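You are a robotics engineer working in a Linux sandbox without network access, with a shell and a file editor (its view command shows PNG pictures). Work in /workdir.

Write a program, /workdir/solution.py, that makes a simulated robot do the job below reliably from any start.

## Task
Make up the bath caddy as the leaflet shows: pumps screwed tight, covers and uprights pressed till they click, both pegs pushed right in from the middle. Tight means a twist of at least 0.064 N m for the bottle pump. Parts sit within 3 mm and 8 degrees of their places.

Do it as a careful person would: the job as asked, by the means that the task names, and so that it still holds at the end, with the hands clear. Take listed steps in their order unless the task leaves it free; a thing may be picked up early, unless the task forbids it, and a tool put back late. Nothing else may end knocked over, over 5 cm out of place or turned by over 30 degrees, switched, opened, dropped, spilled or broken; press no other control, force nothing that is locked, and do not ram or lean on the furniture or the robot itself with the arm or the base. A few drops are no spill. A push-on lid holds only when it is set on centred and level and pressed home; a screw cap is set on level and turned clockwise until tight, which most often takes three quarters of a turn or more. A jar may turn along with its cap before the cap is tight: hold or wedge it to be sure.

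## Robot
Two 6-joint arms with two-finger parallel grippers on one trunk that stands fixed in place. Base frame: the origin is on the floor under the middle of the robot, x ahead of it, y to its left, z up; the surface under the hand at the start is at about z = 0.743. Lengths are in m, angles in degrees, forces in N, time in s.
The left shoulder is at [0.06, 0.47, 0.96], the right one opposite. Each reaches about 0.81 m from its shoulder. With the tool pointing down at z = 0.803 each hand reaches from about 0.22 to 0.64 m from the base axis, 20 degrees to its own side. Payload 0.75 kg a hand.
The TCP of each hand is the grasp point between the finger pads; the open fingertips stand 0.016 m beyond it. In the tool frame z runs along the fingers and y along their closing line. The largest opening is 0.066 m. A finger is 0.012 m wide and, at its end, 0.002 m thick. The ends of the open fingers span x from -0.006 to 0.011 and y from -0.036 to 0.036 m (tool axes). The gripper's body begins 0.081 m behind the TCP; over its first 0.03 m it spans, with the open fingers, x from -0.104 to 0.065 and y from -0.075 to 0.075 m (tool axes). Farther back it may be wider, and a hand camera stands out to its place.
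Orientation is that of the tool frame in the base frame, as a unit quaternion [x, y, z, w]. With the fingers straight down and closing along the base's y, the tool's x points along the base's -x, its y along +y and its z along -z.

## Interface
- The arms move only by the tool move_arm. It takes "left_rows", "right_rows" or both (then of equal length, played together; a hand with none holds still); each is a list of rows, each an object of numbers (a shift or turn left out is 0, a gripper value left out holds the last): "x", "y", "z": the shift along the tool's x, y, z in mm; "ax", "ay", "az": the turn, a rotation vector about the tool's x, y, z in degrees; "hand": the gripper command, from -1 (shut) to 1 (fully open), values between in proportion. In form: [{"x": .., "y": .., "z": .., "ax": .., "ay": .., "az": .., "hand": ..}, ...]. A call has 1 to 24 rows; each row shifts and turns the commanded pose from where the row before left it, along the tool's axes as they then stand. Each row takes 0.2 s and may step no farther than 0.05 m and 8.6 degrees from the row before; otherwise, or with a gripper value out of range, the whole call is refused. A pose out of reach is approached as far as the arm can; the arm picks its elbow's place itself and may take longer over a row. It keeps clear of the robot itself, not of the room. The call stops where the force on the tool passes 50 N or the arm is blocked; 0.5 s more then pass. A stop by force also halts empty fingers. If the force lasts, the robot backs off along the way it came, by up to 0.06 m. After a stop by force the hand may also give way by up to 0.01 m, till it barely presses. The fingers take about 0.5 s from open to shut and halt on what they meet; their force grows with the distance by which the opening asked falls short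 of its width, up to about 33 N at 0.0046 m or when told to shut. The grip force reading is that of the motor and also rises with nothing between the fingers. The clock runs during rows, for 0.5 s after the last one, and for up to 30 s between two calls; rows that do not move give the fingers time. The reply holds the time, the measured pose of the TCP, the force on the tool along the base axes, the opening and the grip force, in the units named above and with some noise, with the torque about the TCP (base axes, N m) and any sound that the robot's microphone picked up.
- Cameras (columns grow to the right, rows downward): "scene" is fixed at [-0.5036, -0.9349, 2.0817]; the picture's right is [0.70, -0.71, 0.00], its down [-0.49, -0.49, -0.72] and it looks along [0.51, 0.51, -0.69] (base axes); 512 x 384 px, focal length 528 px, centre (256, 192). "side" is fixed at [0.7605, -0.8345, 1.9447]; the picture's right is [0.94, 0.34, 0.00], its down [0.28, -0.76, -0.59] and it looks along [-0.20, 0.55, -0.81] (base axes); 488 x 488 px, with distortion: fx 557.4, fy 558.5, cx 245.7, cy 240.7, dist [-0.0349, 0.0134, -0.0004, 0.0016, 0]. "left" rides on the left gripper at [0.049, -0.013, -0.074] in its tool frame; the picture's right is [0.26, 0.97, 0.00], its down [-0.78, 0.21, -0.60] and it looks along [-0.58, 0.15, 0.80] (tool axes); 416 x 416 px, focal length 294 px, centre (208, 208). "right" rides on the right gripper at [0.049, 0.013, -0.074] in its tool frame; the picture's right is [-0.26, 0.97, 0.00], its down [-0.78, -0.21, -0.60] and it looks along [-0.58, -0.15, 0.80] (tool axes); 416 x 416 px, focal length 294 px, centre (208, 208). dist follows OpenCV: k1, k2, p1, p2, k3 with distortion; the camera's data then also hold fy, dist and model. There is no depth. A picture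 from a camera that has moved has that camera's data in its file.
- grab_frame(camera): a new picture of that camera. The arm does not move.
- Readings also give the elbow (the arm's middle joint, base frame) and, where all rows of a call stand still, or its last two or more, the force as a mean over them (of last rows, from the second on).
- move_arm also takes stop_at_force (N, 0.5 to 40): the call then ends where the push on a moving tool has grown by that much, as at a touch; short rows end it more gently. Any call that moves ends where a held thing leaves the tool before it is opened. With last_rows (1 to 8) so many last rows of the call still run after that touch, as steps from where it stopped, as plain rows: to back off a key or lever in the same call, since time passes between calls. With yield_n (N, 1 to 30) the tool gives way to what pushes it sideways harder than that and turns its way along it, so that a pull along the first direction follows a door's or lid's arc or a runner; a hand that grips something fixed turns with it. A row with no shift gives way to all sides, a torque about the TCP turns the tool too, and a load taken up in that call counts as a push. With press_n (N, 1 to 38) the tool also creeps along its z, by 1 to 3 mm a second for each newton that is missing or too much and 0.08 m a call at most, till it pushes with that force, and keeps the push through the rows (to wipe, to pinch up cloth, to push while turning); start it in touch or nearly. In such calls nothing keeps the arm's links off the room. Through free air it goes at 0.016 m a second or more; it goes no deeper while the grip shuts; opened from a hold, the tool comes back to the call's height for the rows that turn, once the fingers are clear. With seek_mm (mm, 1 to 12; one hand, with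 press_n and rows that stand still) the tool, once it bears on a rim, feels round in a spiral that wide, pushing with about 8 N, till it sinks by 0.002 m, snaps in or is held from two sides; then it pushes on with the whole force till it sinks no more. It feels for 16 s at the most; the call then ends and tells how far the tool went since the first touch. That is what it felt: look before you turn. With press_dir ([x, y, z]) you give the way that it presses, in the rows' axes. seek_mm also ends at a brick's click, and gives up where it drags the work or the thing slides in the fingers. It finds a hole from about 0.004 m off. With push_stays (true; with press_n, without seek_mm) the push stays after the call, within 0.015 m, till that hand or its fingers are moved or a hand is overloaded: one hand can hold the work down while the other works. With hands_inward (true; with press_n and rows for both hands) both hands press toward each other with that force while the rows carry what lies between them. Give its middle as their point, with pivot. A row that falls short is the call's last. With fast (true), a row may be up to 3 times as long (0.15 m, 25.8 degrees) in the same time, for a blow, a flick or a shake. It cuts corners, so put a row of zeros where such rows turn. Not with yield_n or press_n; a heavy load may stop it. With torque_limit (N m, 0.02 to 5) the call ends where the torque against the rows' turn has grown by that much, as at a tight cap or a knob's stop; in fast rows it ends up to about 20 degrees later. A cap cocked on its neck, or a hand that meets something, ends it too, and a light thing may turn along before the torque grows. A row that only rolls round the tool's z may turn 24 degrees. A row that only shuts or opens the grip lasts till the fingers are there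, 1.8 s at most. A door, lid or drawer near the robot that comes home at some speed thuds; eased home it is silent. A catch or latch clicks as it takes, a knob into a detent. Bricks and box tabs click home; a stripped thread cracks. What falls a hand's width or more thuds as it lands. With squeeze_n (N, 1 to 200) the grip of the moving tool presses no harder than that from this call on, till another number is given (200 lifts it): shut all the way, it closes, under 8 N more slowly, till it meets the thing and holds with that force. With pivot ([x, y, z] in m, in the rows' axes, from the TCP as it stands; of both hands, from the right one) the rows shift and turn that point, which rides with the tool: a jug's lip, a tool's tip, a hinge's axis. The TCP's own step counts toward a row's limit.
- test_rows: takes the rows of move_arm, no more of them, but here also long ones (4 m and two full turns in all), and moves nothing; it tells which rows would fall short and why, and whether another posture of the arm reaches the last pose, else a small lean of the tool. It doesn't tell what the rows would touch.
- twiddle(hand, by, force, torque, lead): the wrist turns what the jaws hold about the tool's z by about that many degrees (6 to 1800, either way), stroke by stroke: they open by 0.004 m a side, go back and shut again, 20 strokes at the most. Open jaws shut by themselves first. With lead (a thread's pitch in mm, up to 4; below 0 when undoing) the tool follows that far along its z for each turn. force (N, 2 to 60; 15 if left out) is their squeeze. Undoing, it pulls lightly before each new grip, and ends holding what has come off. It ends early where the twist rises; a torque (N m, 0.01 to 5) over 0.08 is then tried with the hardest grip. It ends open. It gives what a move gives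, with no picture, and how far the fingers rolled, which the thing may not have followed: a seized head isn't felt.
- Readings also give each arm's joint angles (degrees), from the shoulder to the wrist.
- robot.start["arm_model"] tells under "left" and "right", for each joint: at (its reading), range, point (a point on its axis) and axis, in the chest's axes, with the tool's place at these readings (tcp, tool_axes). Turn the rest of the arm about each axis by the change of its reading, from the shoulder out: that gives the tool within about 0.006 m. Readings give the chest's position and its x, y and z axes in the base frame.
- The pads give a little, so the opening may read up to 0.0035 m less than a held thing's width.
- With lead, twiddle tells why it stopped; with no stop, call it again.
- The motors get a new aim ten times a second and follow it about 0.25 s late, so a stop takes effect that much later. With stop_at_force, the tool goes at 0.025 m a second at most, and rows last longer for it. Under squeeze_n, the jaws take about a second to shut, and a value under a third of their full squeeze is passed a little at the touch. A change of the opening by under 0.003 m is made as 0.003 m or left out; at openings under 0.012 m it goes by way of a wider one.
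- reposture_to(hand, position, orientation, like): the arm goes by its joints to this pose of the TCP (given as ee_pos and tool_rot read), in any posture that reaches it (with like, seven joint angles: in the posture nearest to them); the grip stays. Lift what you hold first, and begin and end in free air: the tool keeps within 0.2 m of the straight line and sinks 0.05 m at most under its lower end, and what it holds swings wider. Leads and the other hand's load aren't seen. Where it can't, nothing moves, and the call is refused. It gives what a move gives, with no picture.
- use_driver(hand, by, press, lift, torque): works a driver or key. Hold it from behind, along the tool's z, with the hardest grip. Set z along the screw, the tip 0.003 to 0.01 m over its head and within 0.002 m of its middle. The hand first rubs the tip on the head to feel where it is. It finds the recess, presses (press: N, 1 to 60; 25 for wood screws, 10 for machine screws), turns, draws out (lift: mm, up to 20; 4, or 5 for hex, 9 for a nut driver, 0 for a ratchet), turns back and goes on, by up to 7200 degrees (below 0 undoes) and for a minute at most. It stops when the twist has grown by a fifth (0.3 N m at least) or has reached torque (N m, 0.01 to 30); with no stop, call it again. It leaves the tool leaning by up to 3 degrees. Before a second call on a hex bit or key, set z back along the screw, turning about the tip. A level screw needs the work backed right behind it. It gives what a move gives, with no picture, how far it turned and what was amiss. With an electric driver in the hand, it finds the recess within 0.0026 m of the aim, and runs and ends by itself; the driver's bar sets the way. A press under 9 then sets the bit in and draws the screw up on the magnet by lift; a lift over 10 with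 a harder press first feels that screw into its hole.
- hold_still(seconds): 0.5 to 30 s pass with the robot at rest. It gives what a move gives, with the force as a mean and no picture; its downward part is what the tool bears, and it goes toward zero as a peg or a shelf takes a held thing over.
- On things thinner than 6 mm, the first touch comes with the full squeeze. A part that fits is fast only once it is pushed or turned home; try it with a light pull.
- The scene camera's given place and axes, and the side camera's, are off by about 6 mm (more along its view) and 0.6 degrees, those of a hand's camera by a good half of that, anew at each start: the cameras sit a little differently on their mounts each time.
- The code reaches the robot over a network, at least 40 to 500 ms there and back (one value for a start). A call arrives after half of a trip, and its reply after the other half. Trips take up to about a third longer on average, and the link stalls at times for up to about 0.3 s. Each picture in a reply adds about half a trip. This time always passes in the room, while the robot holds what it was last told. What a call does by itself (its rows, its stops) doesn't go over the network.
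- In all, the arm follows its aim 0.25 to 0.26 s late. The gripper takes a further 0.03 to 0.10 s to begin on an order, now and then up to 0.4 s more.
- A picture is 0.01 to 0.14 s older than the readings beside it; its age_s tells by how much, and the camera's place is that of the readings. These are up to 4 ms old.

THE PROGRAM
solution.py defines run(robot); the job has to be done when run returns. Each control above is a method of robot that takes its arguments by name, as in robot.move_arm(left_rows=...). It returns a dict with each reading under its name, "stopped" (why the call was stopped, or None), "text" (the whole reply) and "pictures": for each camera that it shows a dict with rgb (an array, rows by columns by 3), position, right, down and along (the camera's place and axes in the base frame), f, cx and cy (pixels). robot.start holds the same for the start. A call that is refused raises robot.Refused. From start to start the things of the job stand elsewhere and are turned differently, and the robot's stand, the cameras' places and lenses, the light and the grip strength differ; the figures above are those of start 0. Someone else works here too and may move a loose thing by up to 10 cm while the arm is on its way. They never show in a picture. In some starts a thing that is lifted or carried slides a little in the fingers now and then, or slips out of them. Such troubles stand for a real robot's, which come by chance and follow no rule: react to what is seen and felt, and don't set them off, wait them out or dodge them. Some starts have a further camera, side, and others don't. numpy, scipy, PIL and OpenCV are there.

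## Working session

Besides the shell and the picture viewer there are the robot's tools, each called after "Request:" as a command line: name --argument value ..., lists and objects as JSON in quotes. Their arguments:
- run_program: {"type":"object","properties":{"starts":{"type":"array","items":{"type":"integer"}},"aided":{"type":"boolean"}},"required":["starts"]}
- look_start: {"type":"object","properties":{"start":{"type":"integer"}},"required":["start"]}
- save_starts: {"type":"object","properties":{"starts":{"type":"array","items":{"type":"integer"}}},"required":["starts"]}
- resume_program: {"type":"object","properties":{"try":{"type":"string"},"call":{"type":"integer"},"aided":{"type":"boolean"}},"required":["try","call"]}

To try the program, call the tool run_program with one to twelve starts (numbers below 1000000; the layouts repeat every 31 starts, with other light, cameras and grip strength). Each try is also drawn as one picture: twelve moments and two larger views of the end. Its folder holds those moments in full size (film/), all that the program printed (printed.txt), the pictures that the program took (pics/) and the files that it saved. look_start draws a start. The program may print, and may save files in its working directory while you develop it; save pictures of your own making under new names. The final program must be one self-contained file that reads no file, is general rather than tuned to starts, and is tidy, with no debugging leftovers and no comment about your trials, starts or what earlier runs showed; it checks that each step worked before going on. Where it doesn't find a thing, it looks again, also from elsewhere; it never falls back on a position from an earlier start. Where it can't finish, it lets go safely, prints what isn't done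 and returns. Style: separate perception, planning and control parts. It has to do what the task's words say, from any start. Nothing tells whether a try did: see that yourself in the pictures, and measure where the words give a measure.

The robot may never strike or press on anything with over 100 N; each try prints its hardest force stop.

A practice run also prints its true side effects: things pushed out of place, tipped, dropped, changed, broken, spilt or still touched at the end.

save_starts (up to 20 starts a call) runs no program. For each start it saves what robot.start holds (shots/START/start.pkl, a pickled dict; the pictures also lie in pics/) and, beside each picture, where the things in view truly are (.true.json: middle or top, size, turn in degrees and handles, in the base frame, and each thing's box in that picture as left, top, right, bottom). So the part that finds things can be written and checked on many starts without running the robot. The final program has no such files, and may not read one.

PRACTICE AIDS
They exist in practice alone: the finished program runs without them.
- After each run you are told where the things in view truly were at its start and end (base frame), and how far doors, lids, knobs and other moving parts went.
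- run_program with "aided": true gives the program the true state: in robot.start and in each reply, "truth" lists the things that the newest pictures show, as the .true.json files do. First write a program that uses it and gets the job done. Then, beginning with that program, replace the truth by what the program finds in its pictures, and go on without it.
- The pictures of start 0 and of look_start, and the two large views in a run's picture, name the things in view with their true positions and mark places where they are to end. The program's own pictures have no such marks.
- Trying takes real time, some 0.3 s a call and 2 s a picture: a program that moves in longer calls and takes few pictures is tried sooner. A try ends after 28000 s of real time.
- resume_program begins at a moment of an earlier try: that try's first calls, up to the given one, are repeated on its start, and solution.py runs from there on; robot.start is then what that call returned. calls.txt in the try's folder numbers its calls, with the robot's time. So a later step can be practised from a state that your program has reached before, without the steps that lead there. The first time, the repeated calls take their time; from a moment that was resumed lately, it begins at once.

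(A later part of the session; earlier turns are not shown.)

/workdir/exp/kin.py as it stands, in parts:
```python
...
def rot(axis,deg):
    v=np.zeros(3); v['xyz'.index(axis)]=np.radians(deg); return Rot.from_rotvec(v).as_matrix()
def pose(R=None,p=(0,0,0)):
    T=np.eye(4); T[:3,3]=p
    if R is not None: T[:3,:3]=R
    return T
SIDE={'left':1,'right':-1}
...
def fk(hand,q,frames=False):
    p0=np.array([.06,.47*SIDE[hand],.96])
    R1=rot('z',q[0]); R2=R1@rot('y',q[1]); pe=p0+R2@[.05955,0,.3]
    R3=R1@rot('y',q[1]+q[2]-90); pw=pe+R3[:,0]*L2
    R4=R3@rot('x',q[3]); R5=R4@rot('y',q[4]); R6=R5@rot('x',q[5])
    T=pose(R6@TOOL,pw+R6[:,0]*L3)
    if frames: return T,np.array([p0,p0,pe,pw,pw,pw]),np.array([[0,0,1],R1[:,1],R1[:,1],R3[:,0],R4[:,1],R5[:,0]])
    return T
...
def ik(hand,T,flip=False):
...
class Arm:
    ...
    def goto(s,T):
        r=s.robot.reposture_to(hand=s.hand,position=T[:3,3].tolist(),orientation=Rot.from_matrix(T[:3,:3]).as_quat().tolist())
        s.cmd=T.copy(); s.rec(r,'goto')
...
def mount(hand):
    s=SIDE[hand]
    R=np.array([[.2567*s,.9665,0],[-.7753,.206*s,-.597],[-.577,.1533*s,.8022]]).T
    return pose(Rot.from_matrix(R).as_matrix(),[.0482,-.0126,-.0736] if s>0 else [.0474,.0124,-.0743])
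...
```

```bash
cd /workdir; python3 - <<'E'
import numpy as np,cv2,json,glob
H=cv2.getPerspectiveTransform(np.float32([(93,70),(763,60),(747,1255),(115,1248)]),np.float32([(128,70),(128,-70),(-128,-70),(-128,70)]))
P=np.float32([(364,135),(492,198),(358,126),(497,203),(148,284),(352,489),(501,281),(709,488),(186,558),(320,790),(533,557),(674,792),(407,561),(448,789),(159,859),(357,1051),(499,860),(700,1053),(369,1130),(489,1188)])
print(np.round(cv2.perspectiveTransform(P[None],H)[0],1).tolist())
S={}
for s in range(31):
    th=json.load(open(f'shots/{s}/pics/000_left.true.json'))['things']
    k=(th[0]['size'][0]/.256+th[8]['size'][0]/.26)/2
    for t in th: S.setdefault(t['name'],[]).append(np.array(t['size'])/k*1000)
    z=th[0]['foot_top_z'][0]
    print(s,round(k,3),z,[(t['name'][-5:],t['tilt'],round((t['centre'][2]-z)/k*1000)) for t in th if t['tilt'] or 'pump' in t['name']])
for n,v in S.items(): print(n,np.round(np.mean(v,0),2),np.round(np.std(v,0),2))
E
```

```text
[[113.9000015258789, 13.0], [100.5999984741211, -13.899999618530273], [115.69999694824219, 14.199999809265137], [99.5999984741211, -14.899999618530273], [83.5999984741211, 59.099998474121094], [40.0, 16.0], [83.4000015258789, -15.800000190734863], [39.79999923706055, -59.79999923706055], [25.5, 51.79999923706055], [-24.899999618530273, 23.299999237060547], [25.399999618530273, -22.700000762939453], [-25.200000762939453, -53.099998474121094], [24.600000381469727, 4.300000190734863], [-24.600000381469727, -4.400000095367432], [-40.099998474121094, 58.70000076293945], [-82.69999694824219, 15.699999809265137], [-40.20000076293945, -15.5], [-82.5999984741211, -59.20000076293945], [-100.5, 13.100000381469727], [-113.4000015258789, -13.300000190734863]]
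0 1.031 0.743 [(' pump', 91, 14), ('cover', 0, 26), (' pump', 91, 14), ('cover', 90, 19), (' pump', 0, 55)]
1 1.062 0.743 [(' pump', 91, 13), ('cover', 90, 20), (' pump', 0, 56), ('cover', 90, 20), (' pump', 0, 56)]
2 1.05 0.74 [(' pump', 91, 13), ('cover', 90, 20), (' pump', 9, 53), ('cover', 90, 20), (' pump', 0, 55)]
3 1.008 0.731 [(' pump', 104, 20), ('cover', 90, 20), (' pump', 91, 14), ('cover', 0, 26), (' pump', 104, 20)]
4 1.027 0.736 [(' pump', 93, 15), ('cover', 90, 19), (' pump', 0, 55), ('cover', 90, 19), (' pump', 0, 55)]
5 0.992 0.74 [('cover', 90, 19), (' pump', 91, 13), ('cover', 90, 19), (' pump', 0, 54), ('cover', 90, 19)]
6 0.938 0.749 [(' pump', 91, 13), ('cover', 90, 19), (' pump', 91, 13), ('cover', 90, 19), (' pump', 1, 55)]
7 1.035 0.74 [(' pump', 104, 19), ('cover', 90, 19), (' pump', 0, 55), ('cover', 0, 25), (' pump', 1, 55)]
8 0.953 0.732 [(' pump', 91, 14), ('cover', 90, 19), (' pump', 104, 19), ('cover', 90, 19), (' pump', 0, 56)]
9 1.062 0.748 [(' pump', 91, 13), ('cover', 0, 25), (' pump', 91, 13), ('cover', 90, 20), (' pump', 0, 56)]
10 0.981 0.738 [(' pump', 91, 13), ('cover', 90, 19), (' pump', 3, 55), ('cover', 90, 19), (' pump', 0, 55)]
11 1.062 0.749 [(' pump', 104, 19), ('cover', 90, 19), (' pump', 91, 13), ('cover', 90, 19), (' pump', 0, 55)]
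12 0.938 0.745 [(' pump', 104, 19), ('cover', 90, 19), (' pump', 0, 54), ('cover', 90, 19), (' pump', 0, 54)]
13 0.973 0.74 [(' pump', 91, 13), ('cover', 90, 20), (' pump', 2, 56), ('cover', 0, 26), (' pump', 0, 56)]
14 1.016 0.739 [(' pump', 91, 13), ('cover', 90, 19), (' pump', 0, 55), ('cover', 90, 19), (' pump', 3, 55)]
15 0.969 0.736 [(' pump', 91, 13), ('cover', 90, 20), (' pump', 91, 13), ('cover', 90, 20), (' pump', 104, 20)]
16 1.031 0.74 [(' pump', 104, 18), ('cover', 90, 19), (' pump', 104, 18), ('cover', 90, 19), (' pump', 104, 18)]
17 1.043 0.732 [(' pump', 91, 13), ('cover', 90, 19), (' pump', 91, 13), ('cover', 0, 26), (' pump', 91, 13)]
18 1.078 0.739 [(' pump', 93, 14), ('cover', 90, 19), (' pump', 93, 14), ('cover', 0, 26), (' pump', 7, 54)]
19 1.045 0.743 [('cover', 0, 26), (' pump', 91, 13), ('cover', 0, 26), (' pump', 0, 55), ('cover', 90, 19)]
20 0.961 0.735 [(' pump', 91, 14), ('cover', 90, 20), (' pump', 0, 55), ('cover', 90, 20), (' pump', 91, 14)]
21 0.932 0.737 [(' pump', 93, 14), ('cover', 90, 19), (' pump', 0, 55), ('cover', 90, 19), (' pump', 104, 19)]
22 0.957 0.75 [(' pump', 91, 13), ('cover', 90, 19), (' pump', 104, 19), ('cover', 90, 19), (' pump', 91, 13)]
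23 0.967 0.732 [(' pump', 104, 19), ('cover', 90, 19), (' pump', 104, 19), ('cover', 0, 25), (' pump', 91, 12)]
24 1.054 0.749 [(' pump', 0, 55), ('cover', 90, 19), (' pump', 1, 54), ('cover', 90, 19), (' pump', 90, 12)]
25 1.054 0.74 [(' pump', 91, 13), ('cover', 90, 19), (' pump', 91, 13), ('cover', 0, 26), (' pump', 0, 55)]
26 0.934 0.733 [(' pump', 91, 14), ('cover', 90, 19), (' pump', 0, 56), ('cover', 90, 19), (' pump', 91, 13)]
27 1.079 0.739 [(' pump', 104, 19), ('cover', 0, 25), (' pump', 0, 55), ('cover', 0, 25), (' pump', 91, 13)]
28 1.035 0.748 [(' pump', 91, 14), ('cover', 90, 19), (' pump', 91, 14), ('cover', 0, 26), (' pump', 104, 19)]
29 0.969 0.735 [(' pump', 0, 55), ('cover', 90, 19), (' pump', 91, 13), ('cover', 90, 19), (' pump', 104, 19)]
30 0.934 0.733 [(' pump', 91, 13), ('cover', 90, 19), (' pump', 91, 13), ('cover', 90, 19), (' pump', 104, 18)]
caddy base [256.01 140.04  27.94] [0.16 0.3  0.25]
blue refill bottle [41.93 41.93 87.96] [0.29 0.29 0.31]
pink refill bottle [41.93 41.93 87.96] [0.29 0.29 0.31]
green refill bottle [41.93 41.93 87.96] [0.29 0.29 0.31]
yellow refill bottle [41.93 41.93 87.96] [0.29 0.29 0.31]
orange wrapped soap [50.05 27.94 60.02] [0.29 0.25 0.26]
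black wrapped soap [50.05 27.94 60.02] [0.29 0.25 0.26]
wooden bath token [48.12  7.92 69.97] [0.27 0.35 0.31]
caddy handle [259.99  37.95  12.03] [0.17 0.3  0.33]
locking peg [47.09 13.99 17.  ] [0.28 0.31 0.3 ]
bottle pump [25.91 25.91 97.98] [0.26 0.26 0.29]
clear pump cover [38.43 38.43 51.08] [0.27 0.27 0.29]
```

```bash
cd /workdir; cat > exp/basefit.py <<'E'
import sys; sys.path.insert(0,'/workdir/exp')
from kin import *
import cv2
def rect(cx,cy,a,b,z): 
    c=[(cx-a/2,cy-b/2,z),(cx+a/2,cy-b/2,z),(cx+a/2,cy+b/2,z),(cx-a/2,cy+b/2,z)]
    return [(c[i],c[(i+1)%4]) for i in range(4)]
segs=rect(0,0,256,140,28)
for x in(-1,1):
    segs+=rect(107*x,0,13,26.5,27)+rect(0,37.5*x,51,29.3,27)
    for y in(-1,1): segs+=rect(61.5*x,37.5*y,43.3,43.3,27)
segs+=rect(0,0,49,9,27)
P=[];D=[]
for a,b in segs:
    a=np.array(a);b=np.array(b);n=max(2,int(np.linalg.norm(b-a)/5))
    for t in (np.arange(n)+.5)/n: P.append(a+(b-a)*t);D.append((b-a)/np.linalg.norm(b-a))
P=np.array(P)/1000;D=np.array(D)
def campose(p): return pose(Rot.from_matrix(np.array([p['right'],p['down'],p['along']]).T).as_matrix(),p['position'])
def proj(X): return X[:,:2]/X[:,2:]*294+207.5
def samp(im,uv): return cv2.remap(im,uv[...,0].astype('f4'),uv[...,1].astype('f4'),cv2.INTER_LINEAR)
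def geom(T,k):
    X=P*k@T[:3,:3].T+T[:3,3]; uv=proj(X); t=proj(X+D@T[:3,:3].T*1e-3)-uv; t/=np.linalg.norm(t,axis=1)[:,None]
    return X,uv,t,t[:,::-1]*[1,-1]
def fit(rgb,T,k,mask):
    im=rgb.astype('f4')
    g=cv2.GaussianBlur(im[...,0],(0,0),2); G=np.dstack([cv2.Sobel(g,-1,1,0),cv2.Sobel(g,-1,0,1)]); G=G/(np.linalg.norm(G,axis=2,keepdims=True)+30)*mask[...,None]
    for span,n in((8,21),(1,7)):
      best=(-1,)
      for rz in np.linspace(-span,span,7 if span>2 else 5)*(1 if span>2 else 2):
        X,uv,t,nn=geom(pose(rot('z',rz))@T,k); X=X[::3];nn=nn[::3]
        rv=np.array([(a,b,0) for a in np.linspace(-span,span,n) for b in np.linspace(-span,span,n)]); Rs=Rot.from_rotvec(rv,degrees=True).as_matrix()
        Y=np.einsum('rij,nj->rni',Rs,X); sc=np.abs((samp(G,Y[...,:2]/Y[...,2:]*294+207.5)*nn).sum(-1)).mean(1)
        i=sc.argmax()
        if sc[i]>best[0]: best=(sc[i],pose(Rs[i]@rot('z',rz)))
      T=best[1]@T
    ims=cv2.GaussianBlur(im,(0,0),.7)
    for R in(8,6,4,3,2,2):
        X,uv,t,n=geom(T,k); s=np.arange(-R-1,R+1.01,.5)
        pr=sum(samp(ims,uv[:,None]+n[:,None]*s[:,None]+t[:,None]*o) for o in(-1,0,1))/3
        g=np.linalg.norm(pr[:,2:]-pr[:,:-2],axis=2); i=g[:,1:-1].argmax(1)+1; ar=np.arange(len(i))
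        a,b,c=g[ar,i-1],g[ar,i],g[ar,i+1]; d=s[i+1]+.25*(a-c)/np.minimum(a-2*b+c,-1e-6)
        ok=(b>=a)&(b>=c)&(b>8)&(samp(mask,uv[None])[0]>.99)&(uv>R+2).all(1)&(uv<414-R).all(1)
        if ok.sum()<60: return None,0,0
        gX=np.c_[n*294/X[:,2:],-(n*(uv-207.5)).sum(1)/X[:,2]]; J=np.c_[gX,np.cross(X,gX)][ok]; d=d[ok]
        x=np.zeros(6)
        for it in range(6):
            w=1/(1+((d-J@x)/(R/5))**2); x=np.linalg.solve(J.T@(J*w[:,None]),J.T@(w*d))
        T=pose(Rot.from_rotvec(x[3:]).as_matrix(),x[:3])@T
    r=d-J@x
    return T,(np.median(np.abs(r)),ok.sum()),J.T@(J*w[:,None])
if __name__=='__main__':
  np.set_printoptions(linewidth=200,precision=1,suppress=True)
  out={}
  for s in (28,2,14,0,30,24):
    log=pickle.load(open(f'/workdir/runs/006_start{s}/log.pkl','rb'))
    th=log[0]['r']['truth']; k=(th[0]['size'][0]/.256+th[8]['size'][0]/.26)/2
    B=pose(rot('z',th[0]['yaw']),th[0]['centre'][:2]+[th[0]['foot_top_z'][0]])
    for h in SIDE:
        pics=[e for e in log[:140 if s==24 else None] if e['tag']=='pic' and e['hand']==h]
        mx=np.percentile([e['r']['pictures'][h]['rgb'].max(2) for e in pics],90,axis=0)
        if s==28: globals()['m'+h]=cv2.erode((mx>75).astype('f4'),np.ones((9,9)))
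        for e in pics[:30]:
            p=e['r']['pictures'][h]; C=campose(p)
            T,qual,H=fit(p['rgb'],np.linalg.inv(C)@B,k,globals()['m'+h])
            if T is None or qual[0]>.3: continue
            Ct=B@np.linalg.inv(T); M=np.linalg.inv(mount(h)); A=C@M; At=Ct@M
            i=[id(x) for x in log].index(id(e))
            out.setdefault((s,h),[]).append(dict(A=A,At=At,H=H,T=T,B=B,k=k,cmd=e['cmd'],prev=log[i-2]['cmd'],C=C))
            if s==28: print(h,ik(h,A),(At-A)[:3,3]*1000,Rot.from_matrix(At[:3,:3]@A[:3,:3].T).as_rotvec(degrees=True),Rot.from_matrix(A[:3,:3].T@At[:3,:3]).as_rotvec(degrees=True),round(qual[0],2),qual[1])
  pickle.dump(out,open('/workdir/tmp/basefit.pkl','wb')); print({k:len(v) for k,v in out.items()})
E
time python3 exp/basefit.py
```

```text
left [-70.2  34.4  57.    7.   73.7 -92.7] [-2.3 -7.7  3.2] [-0.1 -3.3 -1.4] [ 1.5 -2.6  2. ] 0.16 380
left [ -36.4   29.6   75.7  -40.6   44.  -112.5] [-8.1 -5.8 -5.3] [ 2.4 -3.2 -1.3] [ 1.5 -1.7  3.6] 0.22 386
left [-49.8  55.   31.7  14.7  98.4  59.5] [-2.5 -8.2  2.6] [ 2.1 -3.2 -1.1] [-2.6  2.9  0.6] 0.27 379
left [ -70.7   41.9   47.6   10.9   75.3 -102.8] [-3.2 -7.7  3.7] [-0.1 -3.4 -1.3] [ 2.  -2.4  1.9] 0.15 378
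left [-61.7  41.6  49.5  34.9  65.6 146.6] [-6.  -9.4  6.8] [ 0.7 -3.4 -1.7] [1.3 3.  2.1] 0.19 345
left [-86.3  38.4  76.1  76.1  85.4  81.9] [-13.5 -17.2   7. ] [-0.  -3.  -3.3] [-2.3  3.8  0.5] 0.18 360
left [-55.   40.   38.3  22.9  73.1 156.6] [-6.2 -9.4  4.4] [ 1.6 -3.9 -0.6] [2.6 2.6 2.1] 0.22 354
left [-60.2  40.1  53.6  16.   96.3   6.5] [ -1.5 -10.3   2.8] [ 1.3 -3.3 -1.3] [-3.7 -0.3  0.5] 0.19 383
left [-31.3   1.6 111.6 -31.2  62.6  21.6] [-3.5 -3.2 -3.3] [ 2.9 -2.4 -2. ] [-3.3  1.   2.5] 0.17 396
left [-54.8  28.6  69.4  20.4  46.  167.7] [ -6.3 -10.9   4.1] [ 1.4 -3.4 -1.8] [1.7 1.7 3.3] 0.18 365
left [-53.9   4.  121.8  55.6  34.   30.2] [ -8.3 -16.9   6.1] [ 1.4 -2.2 -3.5] [-2.2 -0.1  3.8] 0.16 396
left [-53.7  45.8  31.8  13.5 113.5  32.4] [-1.6 -9.1  2.4] [ 1.9 -3.  -0.4] [-3.3  1.4 -0.4] 0.19 396
left [-39.8   1.8 118.4 -58.3  41.2 -14.5] [-7.4 -4.9 -4.6] [ 2.5 -2.6 -2.2] [-2.3 -0.7  3.4] 0.16 396
left [ -58.5   37.3   61.7    1.7   54.3 -116.6] [-4.6 -7.   2.5] [ 0.5 -3.3 -1.8] [ 2.  -1.2  2.9] 0.23 394
left [ -72.7   41.2   57.2   35.5   58.  -161.5] [ -8.7 -10.1   7.5] [-0.2 -3.4 -2.4] [3.1 1.2 2.6] 0.17 396
left [-50.7  25.1  66.1  19.6  87.5  59. ] [-1.3 -9.6  4.2] [ 2.  -3.3 -1.3] [-2.8  2.8  1.1] 0.21 396
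left [-65.5  24.5  70.3  22.1  94.5  12.6] [ -1.  -11.5   4.6] [ 1.  -3.2 -1.5] [-3.6 -0.1  0.7] 0.17 396
left [-42.8  46.9  48.9 -24.7  84.3 -38.2] [-2.8 -5.1 -5.7] [ 2.1 -2.8 -1. ] [-2.5 -2.4  1.2] 0.2 290
left [-63.   41.9  39.2  30.6  71.3 164.4] [-5.1 -9.2  6.2] [ 0.8 -3.5 -1. ] [2.3 2.2 1.9] 0.16 368
left [-47.2  42.6  49.2  -5.9  94.3   4.1] [-1.1 -7.1 -0.9] [ 2.2 -2.9 -0.9] [-3.7  0.   0.6] 0.22 345
left [ -35.3   38.5   47.5  -33.4   69.3 -119.6] [-6.6 -5.  -6.3] [ 2.3 -3.3 -0.2] [ 2.3 -2.3  2.4] 0.22 396
left [ -35.    18.3   91.6  -29.2   27.2 -160.1] [-9.8 -8.8 -1.3] [ 2.6 -3.5 -1.6] [1.6 0.6 4.3] 0.17 345
left [-62.6  32.9  77.1  42.6  38.8 160.9] [-10.3 -12.4   5.5] [ 0.4 -3.1 -3. ] [1.2 2.5 3.4] 0.2 380
left [-55.1  22.7  87.6  42.2  38.  116.6] [ -8.2 -14.4   5.5] [ 1.4 -2.9 -2.8] [-0.4  2.2  3.6] 0.23 318
left [ -39.7   48.    41.5  -31.2   72.4 -104.8] [-5.4 -4.5 -6.5] [ 2.  -3.3 -0.5] [ 1.6 -2.8  2.1] 0.29 396
left [ -52.7   47.9   47.8   -0.7   58.5 -136.1] [-4.6 -6.4  1.3] [ 1.  -3.4 -1.4] [ 2.5 -0.7  2.7] 0.25 381
left [-61.4  29.   60.9  39.7  69.2 120.7] [ -4.6 -13.8   7.5] [ 1.6 -3.4 -1.6] [0.6 3.2 2.3] 0.2 353
left [-64.8  44.6  47.7   5.5  79.5 -79.8] [-2.2 -7.5  1.1] [ 0.4 -3.4 -1.4] [ 0.7 -3.2  1.7] 0.16 324
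left [ -43.2   22.3   75.6  -19.9   42.6 -135.5] [-4.8 -6.8 -1.5] [ 1.9 -3.1 -1.2] [ 1.7 -0.7  3.3] 0.2 388
left [-31.   47.4  37.7 -41.5 104.2 -34.7] [-2.9 -7.3 -9.5] [ 3.  -2.1 -0.2] [-3.  -2.  -0.4] 0.22 339
right [ 37.1  21.6  69.8  19.7  49.8 152. ] [ 4.6 -4.7  6.3] [ 4.7  3.9 -3. ] [2.2 2.  6.1] 0.18 396
right [ 28.   17.4  85.4  29.5  39.2 165.4] [ 8.2 -7.6  6.9] [ 5.3  3.3 -3.9] [2.3 1.5 6.8] 0.12 386
right [ 47.4  37.6  52.9  10.5  59.  137.3] [ 4.3 -3.1  4.7] [ 3.8  4.5 -3.3] [2.3 2.6 5.8] 0.19 396
right [ 40.2  12.7  87.2 -15.6  56.2 -99.6] [-0.2 -3.7 -3.8] [ 5.5  3.6 -3.6] [ 0.8 -4.3  6. ] 0.12 381
right [ 52.5  47.6  33.8  -1.9 110.8  -0.8] [-3.5 -0.7 -0.2] [ 3.7  3.2 -2.6] [-5.2 -0.9  1.6] 0.15 361
right [ 65.8  24.9  82.6 -54.6  64.5 -83.7] [  2.4 -13.4 -12.8] [ 3.9  5.1 -3.7] [-1.1 -5.4  5. ] 0.17 319
right [ 47.7  41.1  32.3  14.3  77.5 127.9] [ 3.6 -2.6  6. ] [ 3.6  4.6 -1.8] [2.3 3.6 4.4] 0.2 396
right [ 43.9  40.2  54.5  17.3  56.1 134.4] [ 5.3 -3.4  6.3] [ 3.9  4.  -3.7] [1.7 2.8 5.9] 0.21 396
right [  53.3   40.3   51.8  -21.    61.4 -157.5] [ 2.  -6.6 -4.6] [ 4.2  4.6 -3.1] [ 3.7 -2.   5.6] 0.22 337
right [ 48.1  23.4  72.9 -17.9  79.5 -63.3] [-3.3 -2.9 -5.3] [ 4.9  3.6 -3.5] [-2.2 -5.2  4.2] 0.15 396
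right [ 46.7  10.6 101.3   2.5  16.5 166.4] [11.4 -9.6  2.9] [ 4.1  4.8 -4.7] [ 0.2 -0.1  7.8] 0.14 378
right [ 58.8  26.1  80.7 -44.8  58.8 -88. ] [  0.8 -10.7 -10.3] [ 4.1  4.7 -4. ] [-0.8 -4.8  5.5] 0.16 316
right [ 47.3  29.9  68.1   4.2  45.  158.2] [ 5.5 -5.4  2.8] [ 4.1  4.5 -3.8] [2.3 1.1 6.6] 0.2 384
right [ 56.   12.3 110.2 -68.1  34.8 -61.6] [  4.6 -14.8  -7.6] [ 4.   4.8 -4.9] [-2.2 -3.1  6.9] 0.19 337
right [ 51.1  31.7  55.5  15.3  66.4 105.7] [ 4.  -1.2  6.3] [ 3.4  4.7 -3.2] [0.5 3.8 5.4] 0.17 382
right [ 67.3  47.3  37.  -49.   96.  -95.7] [  4.2  -8.  -13.2] [ 3.5  5.  -1.9] [-0.4 -6.1  2. ] 0.2 318
right [64.  25.1 76.8 -0.  58.8 81.8] [-0.8 -1.1  0.2] [ 2.7  4.3 -4.5] [-1.   3.1  5.9] 0.17 346
right [40.6 25.3 67.1 24.6 88.8 23.3] [-0.2  2.9  7.7] [ 3.9  3.  -3.9] [-5.3  0.3  3.3] 0.18 359
right [ 49.7  42.7  33.2 -24.2 100.6 -90.3] [-1.2 -3.4 -7.7] [ 4.7  3.5 -1.6] [-0.  -5.6  2.2] 0.16 366
right [31.1 25.7 73.9 27.4 89.7 -9.9] [2.1 3.2 9. ] [ 4.4  2.4 -4.5] [-5.3 -2.8  3.2] 0.17 361
right [61.7 39.  42.9  2.6 79.5 99.6] [-1.2 -1.1  1.1] [ 2.7  4.4 -2.7] [0.2 4.1 4.2] 0.18 370
right [ 78.8  50.4  36.9 -40.5  73.5 163. ] [  3.1  -6.8 -10.8] [ 2.1  5.2 -2.6] [4.5 0.3 4.3] 0.21 396
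right [38.6 31.7 52.1 33.2 74.4 97.2] [ 4.8 -1.8 11.4] [ 3.8  3.9 -2.8] [-0.7  4.2  4.4] 0.16 396
right [ 77.5  31.4  71.1 -45.9  98.1 -26.3] [ -2.7 -11.2 -13.3] [ 2.9  4.3 -3.2] [-5.3 -2.4  2. ] 0.17 396
right [50.5 35.7 44.8 19.2 84.  83. ] [1.2 0.5 7.3] [ 3.1  4.1 -2.7] [-1.5  4.1  3.8] 0.19 377
right [ 48.3  -1.6 117.5  16.6  47.8   4. ] [0.4 1.1 4.9] [ 3.9  3.3 -5.9] [-3.5 -1.3  6.8] 0.19 392
right [ 44.5  51.5  33.1  12.3 106.4   3.6] [-1.3 -0.3  5.1] [ 3.8  3.3 -3.1] [-5.5 -0.8  2. ] 0.2 345
right [ 35.9  33.2  64.9  30.7  51.7 133.7] [ 7.1 -4.5  9.8] [ 4.2  3.6 -3.8] [1.2 2.9 5.9] 0.18 396
right [  45.6    7.3   96.9  -27.3   39.5 -114.5] [ 3.1 -7.5 -4.3] [ 5.1  4.4 -3.7] [ 1.  -3.   6.9] 0.14 384
right [ 51.3  17.5  95.8 -39.6  42.7 -83.3] [  2.1 -10.1  -6.6] [ 4.6  4.5 -4.4] [-0.9 -3.8  6.7] 0.17 337
{(28, 'left'): 30, (28, 'right'): 30, (2, 'left'): 30, (2, 'right'): 30, (14, 'left'): 29, (14, 'right'): 30, (0, 'left'): 30, (0, 'right'): 30, (30, 'left'): 30, (30, 'right'): 30, (24, 'left'): 30, (24, 'right'): 13}
real	0m24.763s
user	0m23.395s
sys	0m0.296s
```

```bash
cd /workdir; cat > exp/errfit.py <<'E'
import sys; sys.path.insert(0,'/workdir/exp')
from kin import *
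from scipy.optimize import least_squares
np.set_printoptions(linewidth=220,precision=2,suppress=True)
out=pickle.load(open('/workdir/tmp/basefit.pkl','rb'))
def grav(h,q):
    T,P,A=fk(h,q,True)
    pts=[(P[1]+P[2])/2,P[2]+(P[3]-P[2])*.35,P[2]+(P[3]-P[2])*.85,P[3]+T[:3,2]*.05,P[3]+T[:3,2]*.11-T[:3,0]*.02]; m=[.8,.32,.41,.12,.45]; last=[1,2,3,4,5]
    t=np.zeros(6)
    for p,mm,l in zip(pts,m,last):
        for j in range(l+1): t[j]+=A[j]@np.cross(p-P[j],[0,0,-9.81*mm])
    return t
def se3(x): return pose(Rot.from_rotvec(x[3:],degrees=True).as_matrix(),x[:3]/1000)
for s in (28,2,14,0,30):
  for mode in sys.argv[1:]:
    data={h:out[(s,h)] for h in SIDE}
    for h in SIDE:
        for d in data[h]:
            d['q']=ik(h,d['A']); d['g']=grav(h,d['q']); d['dir']=np.sign(ik(h,d['cmd'])-ik(h,d['prev'])); d['L']=np.linalg.cholesky(d['H']).T
            F=[np.eye(6)]
            if 'g' in mode: F.append(np.diag(d['g'])[:,1:5])
            if 's' in mode: F.append(np.diag(np.tanh(d['g']/.05))[:,[3,5]])
            if 'd' in mode: F.append(np.diag(d['dir']))
            if 'q' in mode: F.append(np.diag(np.radians(d['q'])))
            if 'c' in mode: F+=[np.diag(np.cos(np.radians(d['q']))),np.diag(np.sin(np.radians(d['q'])))]
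            d['F']=np.hstack(F)
    n=d['F'].shape[1]
    def res(x,show=False):
        r=[];E=[]
        for i,h in enumerate(SIDE):
            y=x[5+i*(n+6):5+(i+1)*(n+6)]
            for d in data[h]:
                B=d['B']@se3(np.r_[x[:3],0,0,x[3]])
                C=fk(h,d['q']+d['F']@y[6:])@mount(h)@se3(y[:6])
                T=d['T'].copy(); T[:3,3]*=1+x[4]/100
                D=np.linalg.inv(C)@B@np.linalg.inv(T); e=np.r_[D[:3,3],Rot.from_matrix(D[:3,:3]).as_rotvec()]
                r.append(d['L']@e/19/.3); E.append(np.r_[((C@T)[:3,3]-B[:3,3])*1000,np.degrees(e[3:])])
            r.append(y[:6]/[3,3,3,.4,.4,.4]);r.append(y[6:]/5)
        if show: return np.array(E)
        return np.concatenate(r+[x[:5]/.4])
    f=least_squares(res,np.zeros(5+2*(n+6)),loss='soft_l1',max_nfev=15)
    print(s,mode,'cost',round(f.cost),'rms',res(f.x,True).std(0),'base',f.x[:5])
    for i in range(2): y=f.x[5+i*(n+6):5+(i+1)*(n+6)]; print('    cam',y[:6],'off',y[6:12],y[12:])
E
time python3 exp/errfit.py o gsd
```

```text
Traceback (most recent call last):
  File "/workdir/exp/errfit.py", line 19, in <module>
    d['q']=ik(h,d['A']); d['g']=grav(h,d['q']); d['dir']=np.sign(ik(h,d['cmd'])-ik(h,d['prev'])); d['L']=np.linalg.cholesky(d['H']).T
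                                                                 ~~~~~~~~~~~~~~^~~~~~~~~~~~~~~~
TypeError: unsupported operand type(s) for -: 'float' and 'NoneType'

real	0m0.576s
user	0m0.651s
sys	0m0.065s
```

```bash
cd /workdir; sed -i "s/d\['dir'\]=np.sign(ik(h,d\['cmd'\])-ik(h,d\['prev'\]))/d['dir']=np.sign(ik(h,d['cmd'])-ik(h,d['prev'])) if ik(h,d['prev']) is not None else np.zeros(6)/" exp/errfit.py; export OMP_NUM_THREADS=1 OPENBLAS_NUM_THREADS=1; time python3 exp/errfit.py o gsd
```

```text
28 o cost 28 rms [0.29 0.31 0.38 0.19 0.23 0.08] base [-1.11  3.54 -0.3  -0.47  0.06]
    cam [-0.39  1.97 -0.84  0.29 -0.04 -0.02] off [-1.45  0.55 -0.51  3.63 -1.    0.01] []
    cam [ 0.61 -2.51  0.58 -0.59  0.06  0.04] off [-2.14 -0.12  0.09  5.46 -0.45  1.6 ] []
28 gsd cost 69 rms [0.57 0.84 0.56 0.41 0.28 0.13] base [-0.32  0.12  0.01 -0.19 -0.27]
    cam [-0.04  0.06  0.03 -0.06 -0.21 -0.41] off [-1.75  0.11 -0.02  3.69 -0.92 -0.27] [ 0.03 -0.06 -0.2  -0.17  0.09  0.08 -0.   -0.   -0.01 -0.    0.02  0.01]
    cam [ 0.14  0.02 -0.06 -0.26 -0.17  0.79] off [-1.75 -0.16  0.08  5.28 -0.22  0.95] [ 0.01  0.    0.31 -0.07 -0.05  0.24  0.08  0.03  0.   -0.01  0.05  0.02]
2 o cost 17 rms [0.27 0.25 0.31 0.28 0.24 0.09] base [-1.12  0.42 -0.26  0.21  0.2 ]
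    cam [ 0.4   2.46  9.06 -0.01  0.01  0.01] off [ 0.65 -0.04 -0.09 -1.54  0.6   1.34] []
    cam [ 3.3  -2.17  1.73  0.21 -0.15 -0.19] off [-0.43 -0.1   0.37  1.16 -0.65 -2.85] []
2 gsd cost 22 rms [0.27 0.3  0.47 0.29 0.28 0.09] base [-0.92 -0.01  0.05  0.22  1.19]
    cam [ 0.13  2.6   3.5  -0.15 -0.03  0.1 ] off [ 0.6   0.56 -0.74 -1.55  0.75  1.16] [-0.03  0.1  -0.46 -0.44 -0.01  0.01 -0.   -0.   -0.   -0.01  0.    0.02]
    cam [ 1.89 -1.84 -1.77  0.24  0.54 -0.92] off [-0.41 -0.42  0.7   1.15 -0.65 -1.89] [ 0.04 -0.07 -0.07 -0.31 -0.01  0.01  0.   -0.02 -0.02  0.   -0.01  0.01]
14 o cost 34 rms [0.27 0.37 0.41 0.26 0.25 0.07] base [-5.24  1.44 -0.38  0.47  0.3 ]
    cam [ 1.45 -0.34  4.85  0.04  0.19  0.11] off [-0.98  0.29 -0.1   4.14  0.01  0.24] []
    cam [-2.28  0.51 -6.7  -0.08 -0.16 -0.07] off [ 0.9   0.08  0.11 -0.23 -2.63  0.47] []
14 gsd cost 281 rms [1.93 1.8  2.39 0.58 0.61 0.41] base [-0.16  0.03  0.04  0.45 -0.18]
    cam [ 0.14  0.03  0.11 -0.12  0.61  0.7 ] off [-0.69  0.3  -0.05  3.23 -0.12  0.33] [ 0.17 -0.32 -0.17 -0.04 -0.31 -0.16 -0.05 -0.21  0.11  0.04 -0.06  0.08]
    cam [-0.11 -0.03 -0.16 -0.13 -0.62 -0.16] off [ 0.81  0.    0.11 -0.34 -2.01  0.15] [-0.11  0.2   0.16 -0.03  0.25  0.34 -0.    0.14  0.09 -0.06  0.08 -0.04]
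0 o cost 33 rms [0.41 0.3  0.38 0.23 0.22 0.1 ] base [ 4.35  1.19 -0.08 -0.04  0.32]
    cam [ 0.17 -0.95 -0.68 -0.08  0.1   0.09] off [ 0.74  0.33 -0.56 -1.47  0.11  2.9 ] []
    cam [-1.85  0.63  2.87  0.09  0.    0.06] off [-0.23 -0.03  0.09  1.77 -2.47  4.58] []
0 gsd cost 48 rms [0.47 0.41 0.56 0.52 0.46 0.21] base [ 0.28  0.01 -0.02  0.89  0.06]
    cam [-0.05 -0.12 -0.11  0.03 -0.77  0.37] off [ 0.32 -0.13  0.01 -1.43  0.09  0.93] [ 0.05 -0.11  0.17  0.12 -0.01  0.06  0.01 -0.01 -0.01 -0.02 -0.01 -0.  ]
    cam [-0.24  0.22  0.09 -0.17 -1.43  1.37] off [-0.01 -0.25  0.14  1.83 -2.32  2.03] [ 0.07  0.05 -0.14 -0.63 -0.   -0.07  0.07 -0.   -0.02  0.02 -0.03  0.  ]
30 o cost 14 rms [0.2  0.22 0.32 0.25 0.26 0.06] base [-0.2   1.19 -0.3   0.02  0.01]
    cam [-1.88  2.23  1.74  0.14 -0.05 -0.02] off [-0.9  -0.04  0.24  2.38 -1.09 -1.75] []
    cam [-1.38 -2.97 -6.79 -0.34 -0.06 -0.03] off [ 0.5  -0.07  0.33 -0.98 -1.41 -0.97] []
30 gsd cost 12 rms [0.19 0.22 0.36 0.28 0.27 0.07] base [-0.07  0.33 -0.15  0.04 -0.31]
    cam [-1.96  2.52  1.78  0.12 -0.08 -0.03] off [-0.97  0.04  0.2   2.38 -1.05 -1.86] [ 0.01 -0.01 -0.26 -0.16 -0.   -0.03 -0.   -0.01 -0.   -0.01  0.   -0.01]
    cam [-1.22 -2.84 -4.73 -0.27 -0.07 -0.02] off [ 0.57 -0.71  0.71 -1.01 -1.46 -0.94] [ 0.05 -0.01  0.17 -0.05  0.    0.1   0.   -0.   -0.01 -0.   -0.01 -0.01]
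real	1m5.007s
user	1m3.834s
sys	0m0.056s
```

```bash
cd /workdir; cat > exp/crops.py <<'E'
import sys; sys.path.insert(0,'/workdir/exp')
from kin import *
import cv2
out=[]
for s in map(int,sys.argv[1].split(',')):
    log=pickle.load(open(f'/workdir/runs/006_start{s}/log.pkl','rb'))
    th=log[0]['r']['truth']
    for i,e in enumerate(log):
        if e['tag']!='pic': continue
        p=e['r']['pictures'][e['hand']]
        for t in th:
            if not any(w in t['name'] for w in sys.argv[2].split(',')): continue
            d=np.array(t['centre'])-p['position']; z=d@p['along']; u=d@p['right']/z*294+208; v=d@p['down']/z*294+208
            if z<.25 and abs(u-208)<20 and abs(v-208)<20:
                c=cv2.resize(p['rgb'][208-80:208+80,208-80:208+80],None,fx=2.5,fy=2.5,interpolation=cv2.INTER_CUBIC); cv2.putText(c,f'{s}/{i}',(2,14),0,.5,(255,255,0)); out.append(c)
out=out[:15]; out+=[out[0]*0]*(-len(out)%5)
cv2.imwrite(sys.argv[3],np.vstack([np.hstack(out[i:i+5]) for i in range(0,len(out),5)])[...,::-1])
E
python3 exp/crops.py 28,2 "bottle pump" tmp/a.png;  python3 exp/crops.py 2,30 "peg,token" tmp/b.png; python3 exp/crops.py 2,30 "pink,yellow,cover" tmp/c.png
```

```text
(no output)
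```

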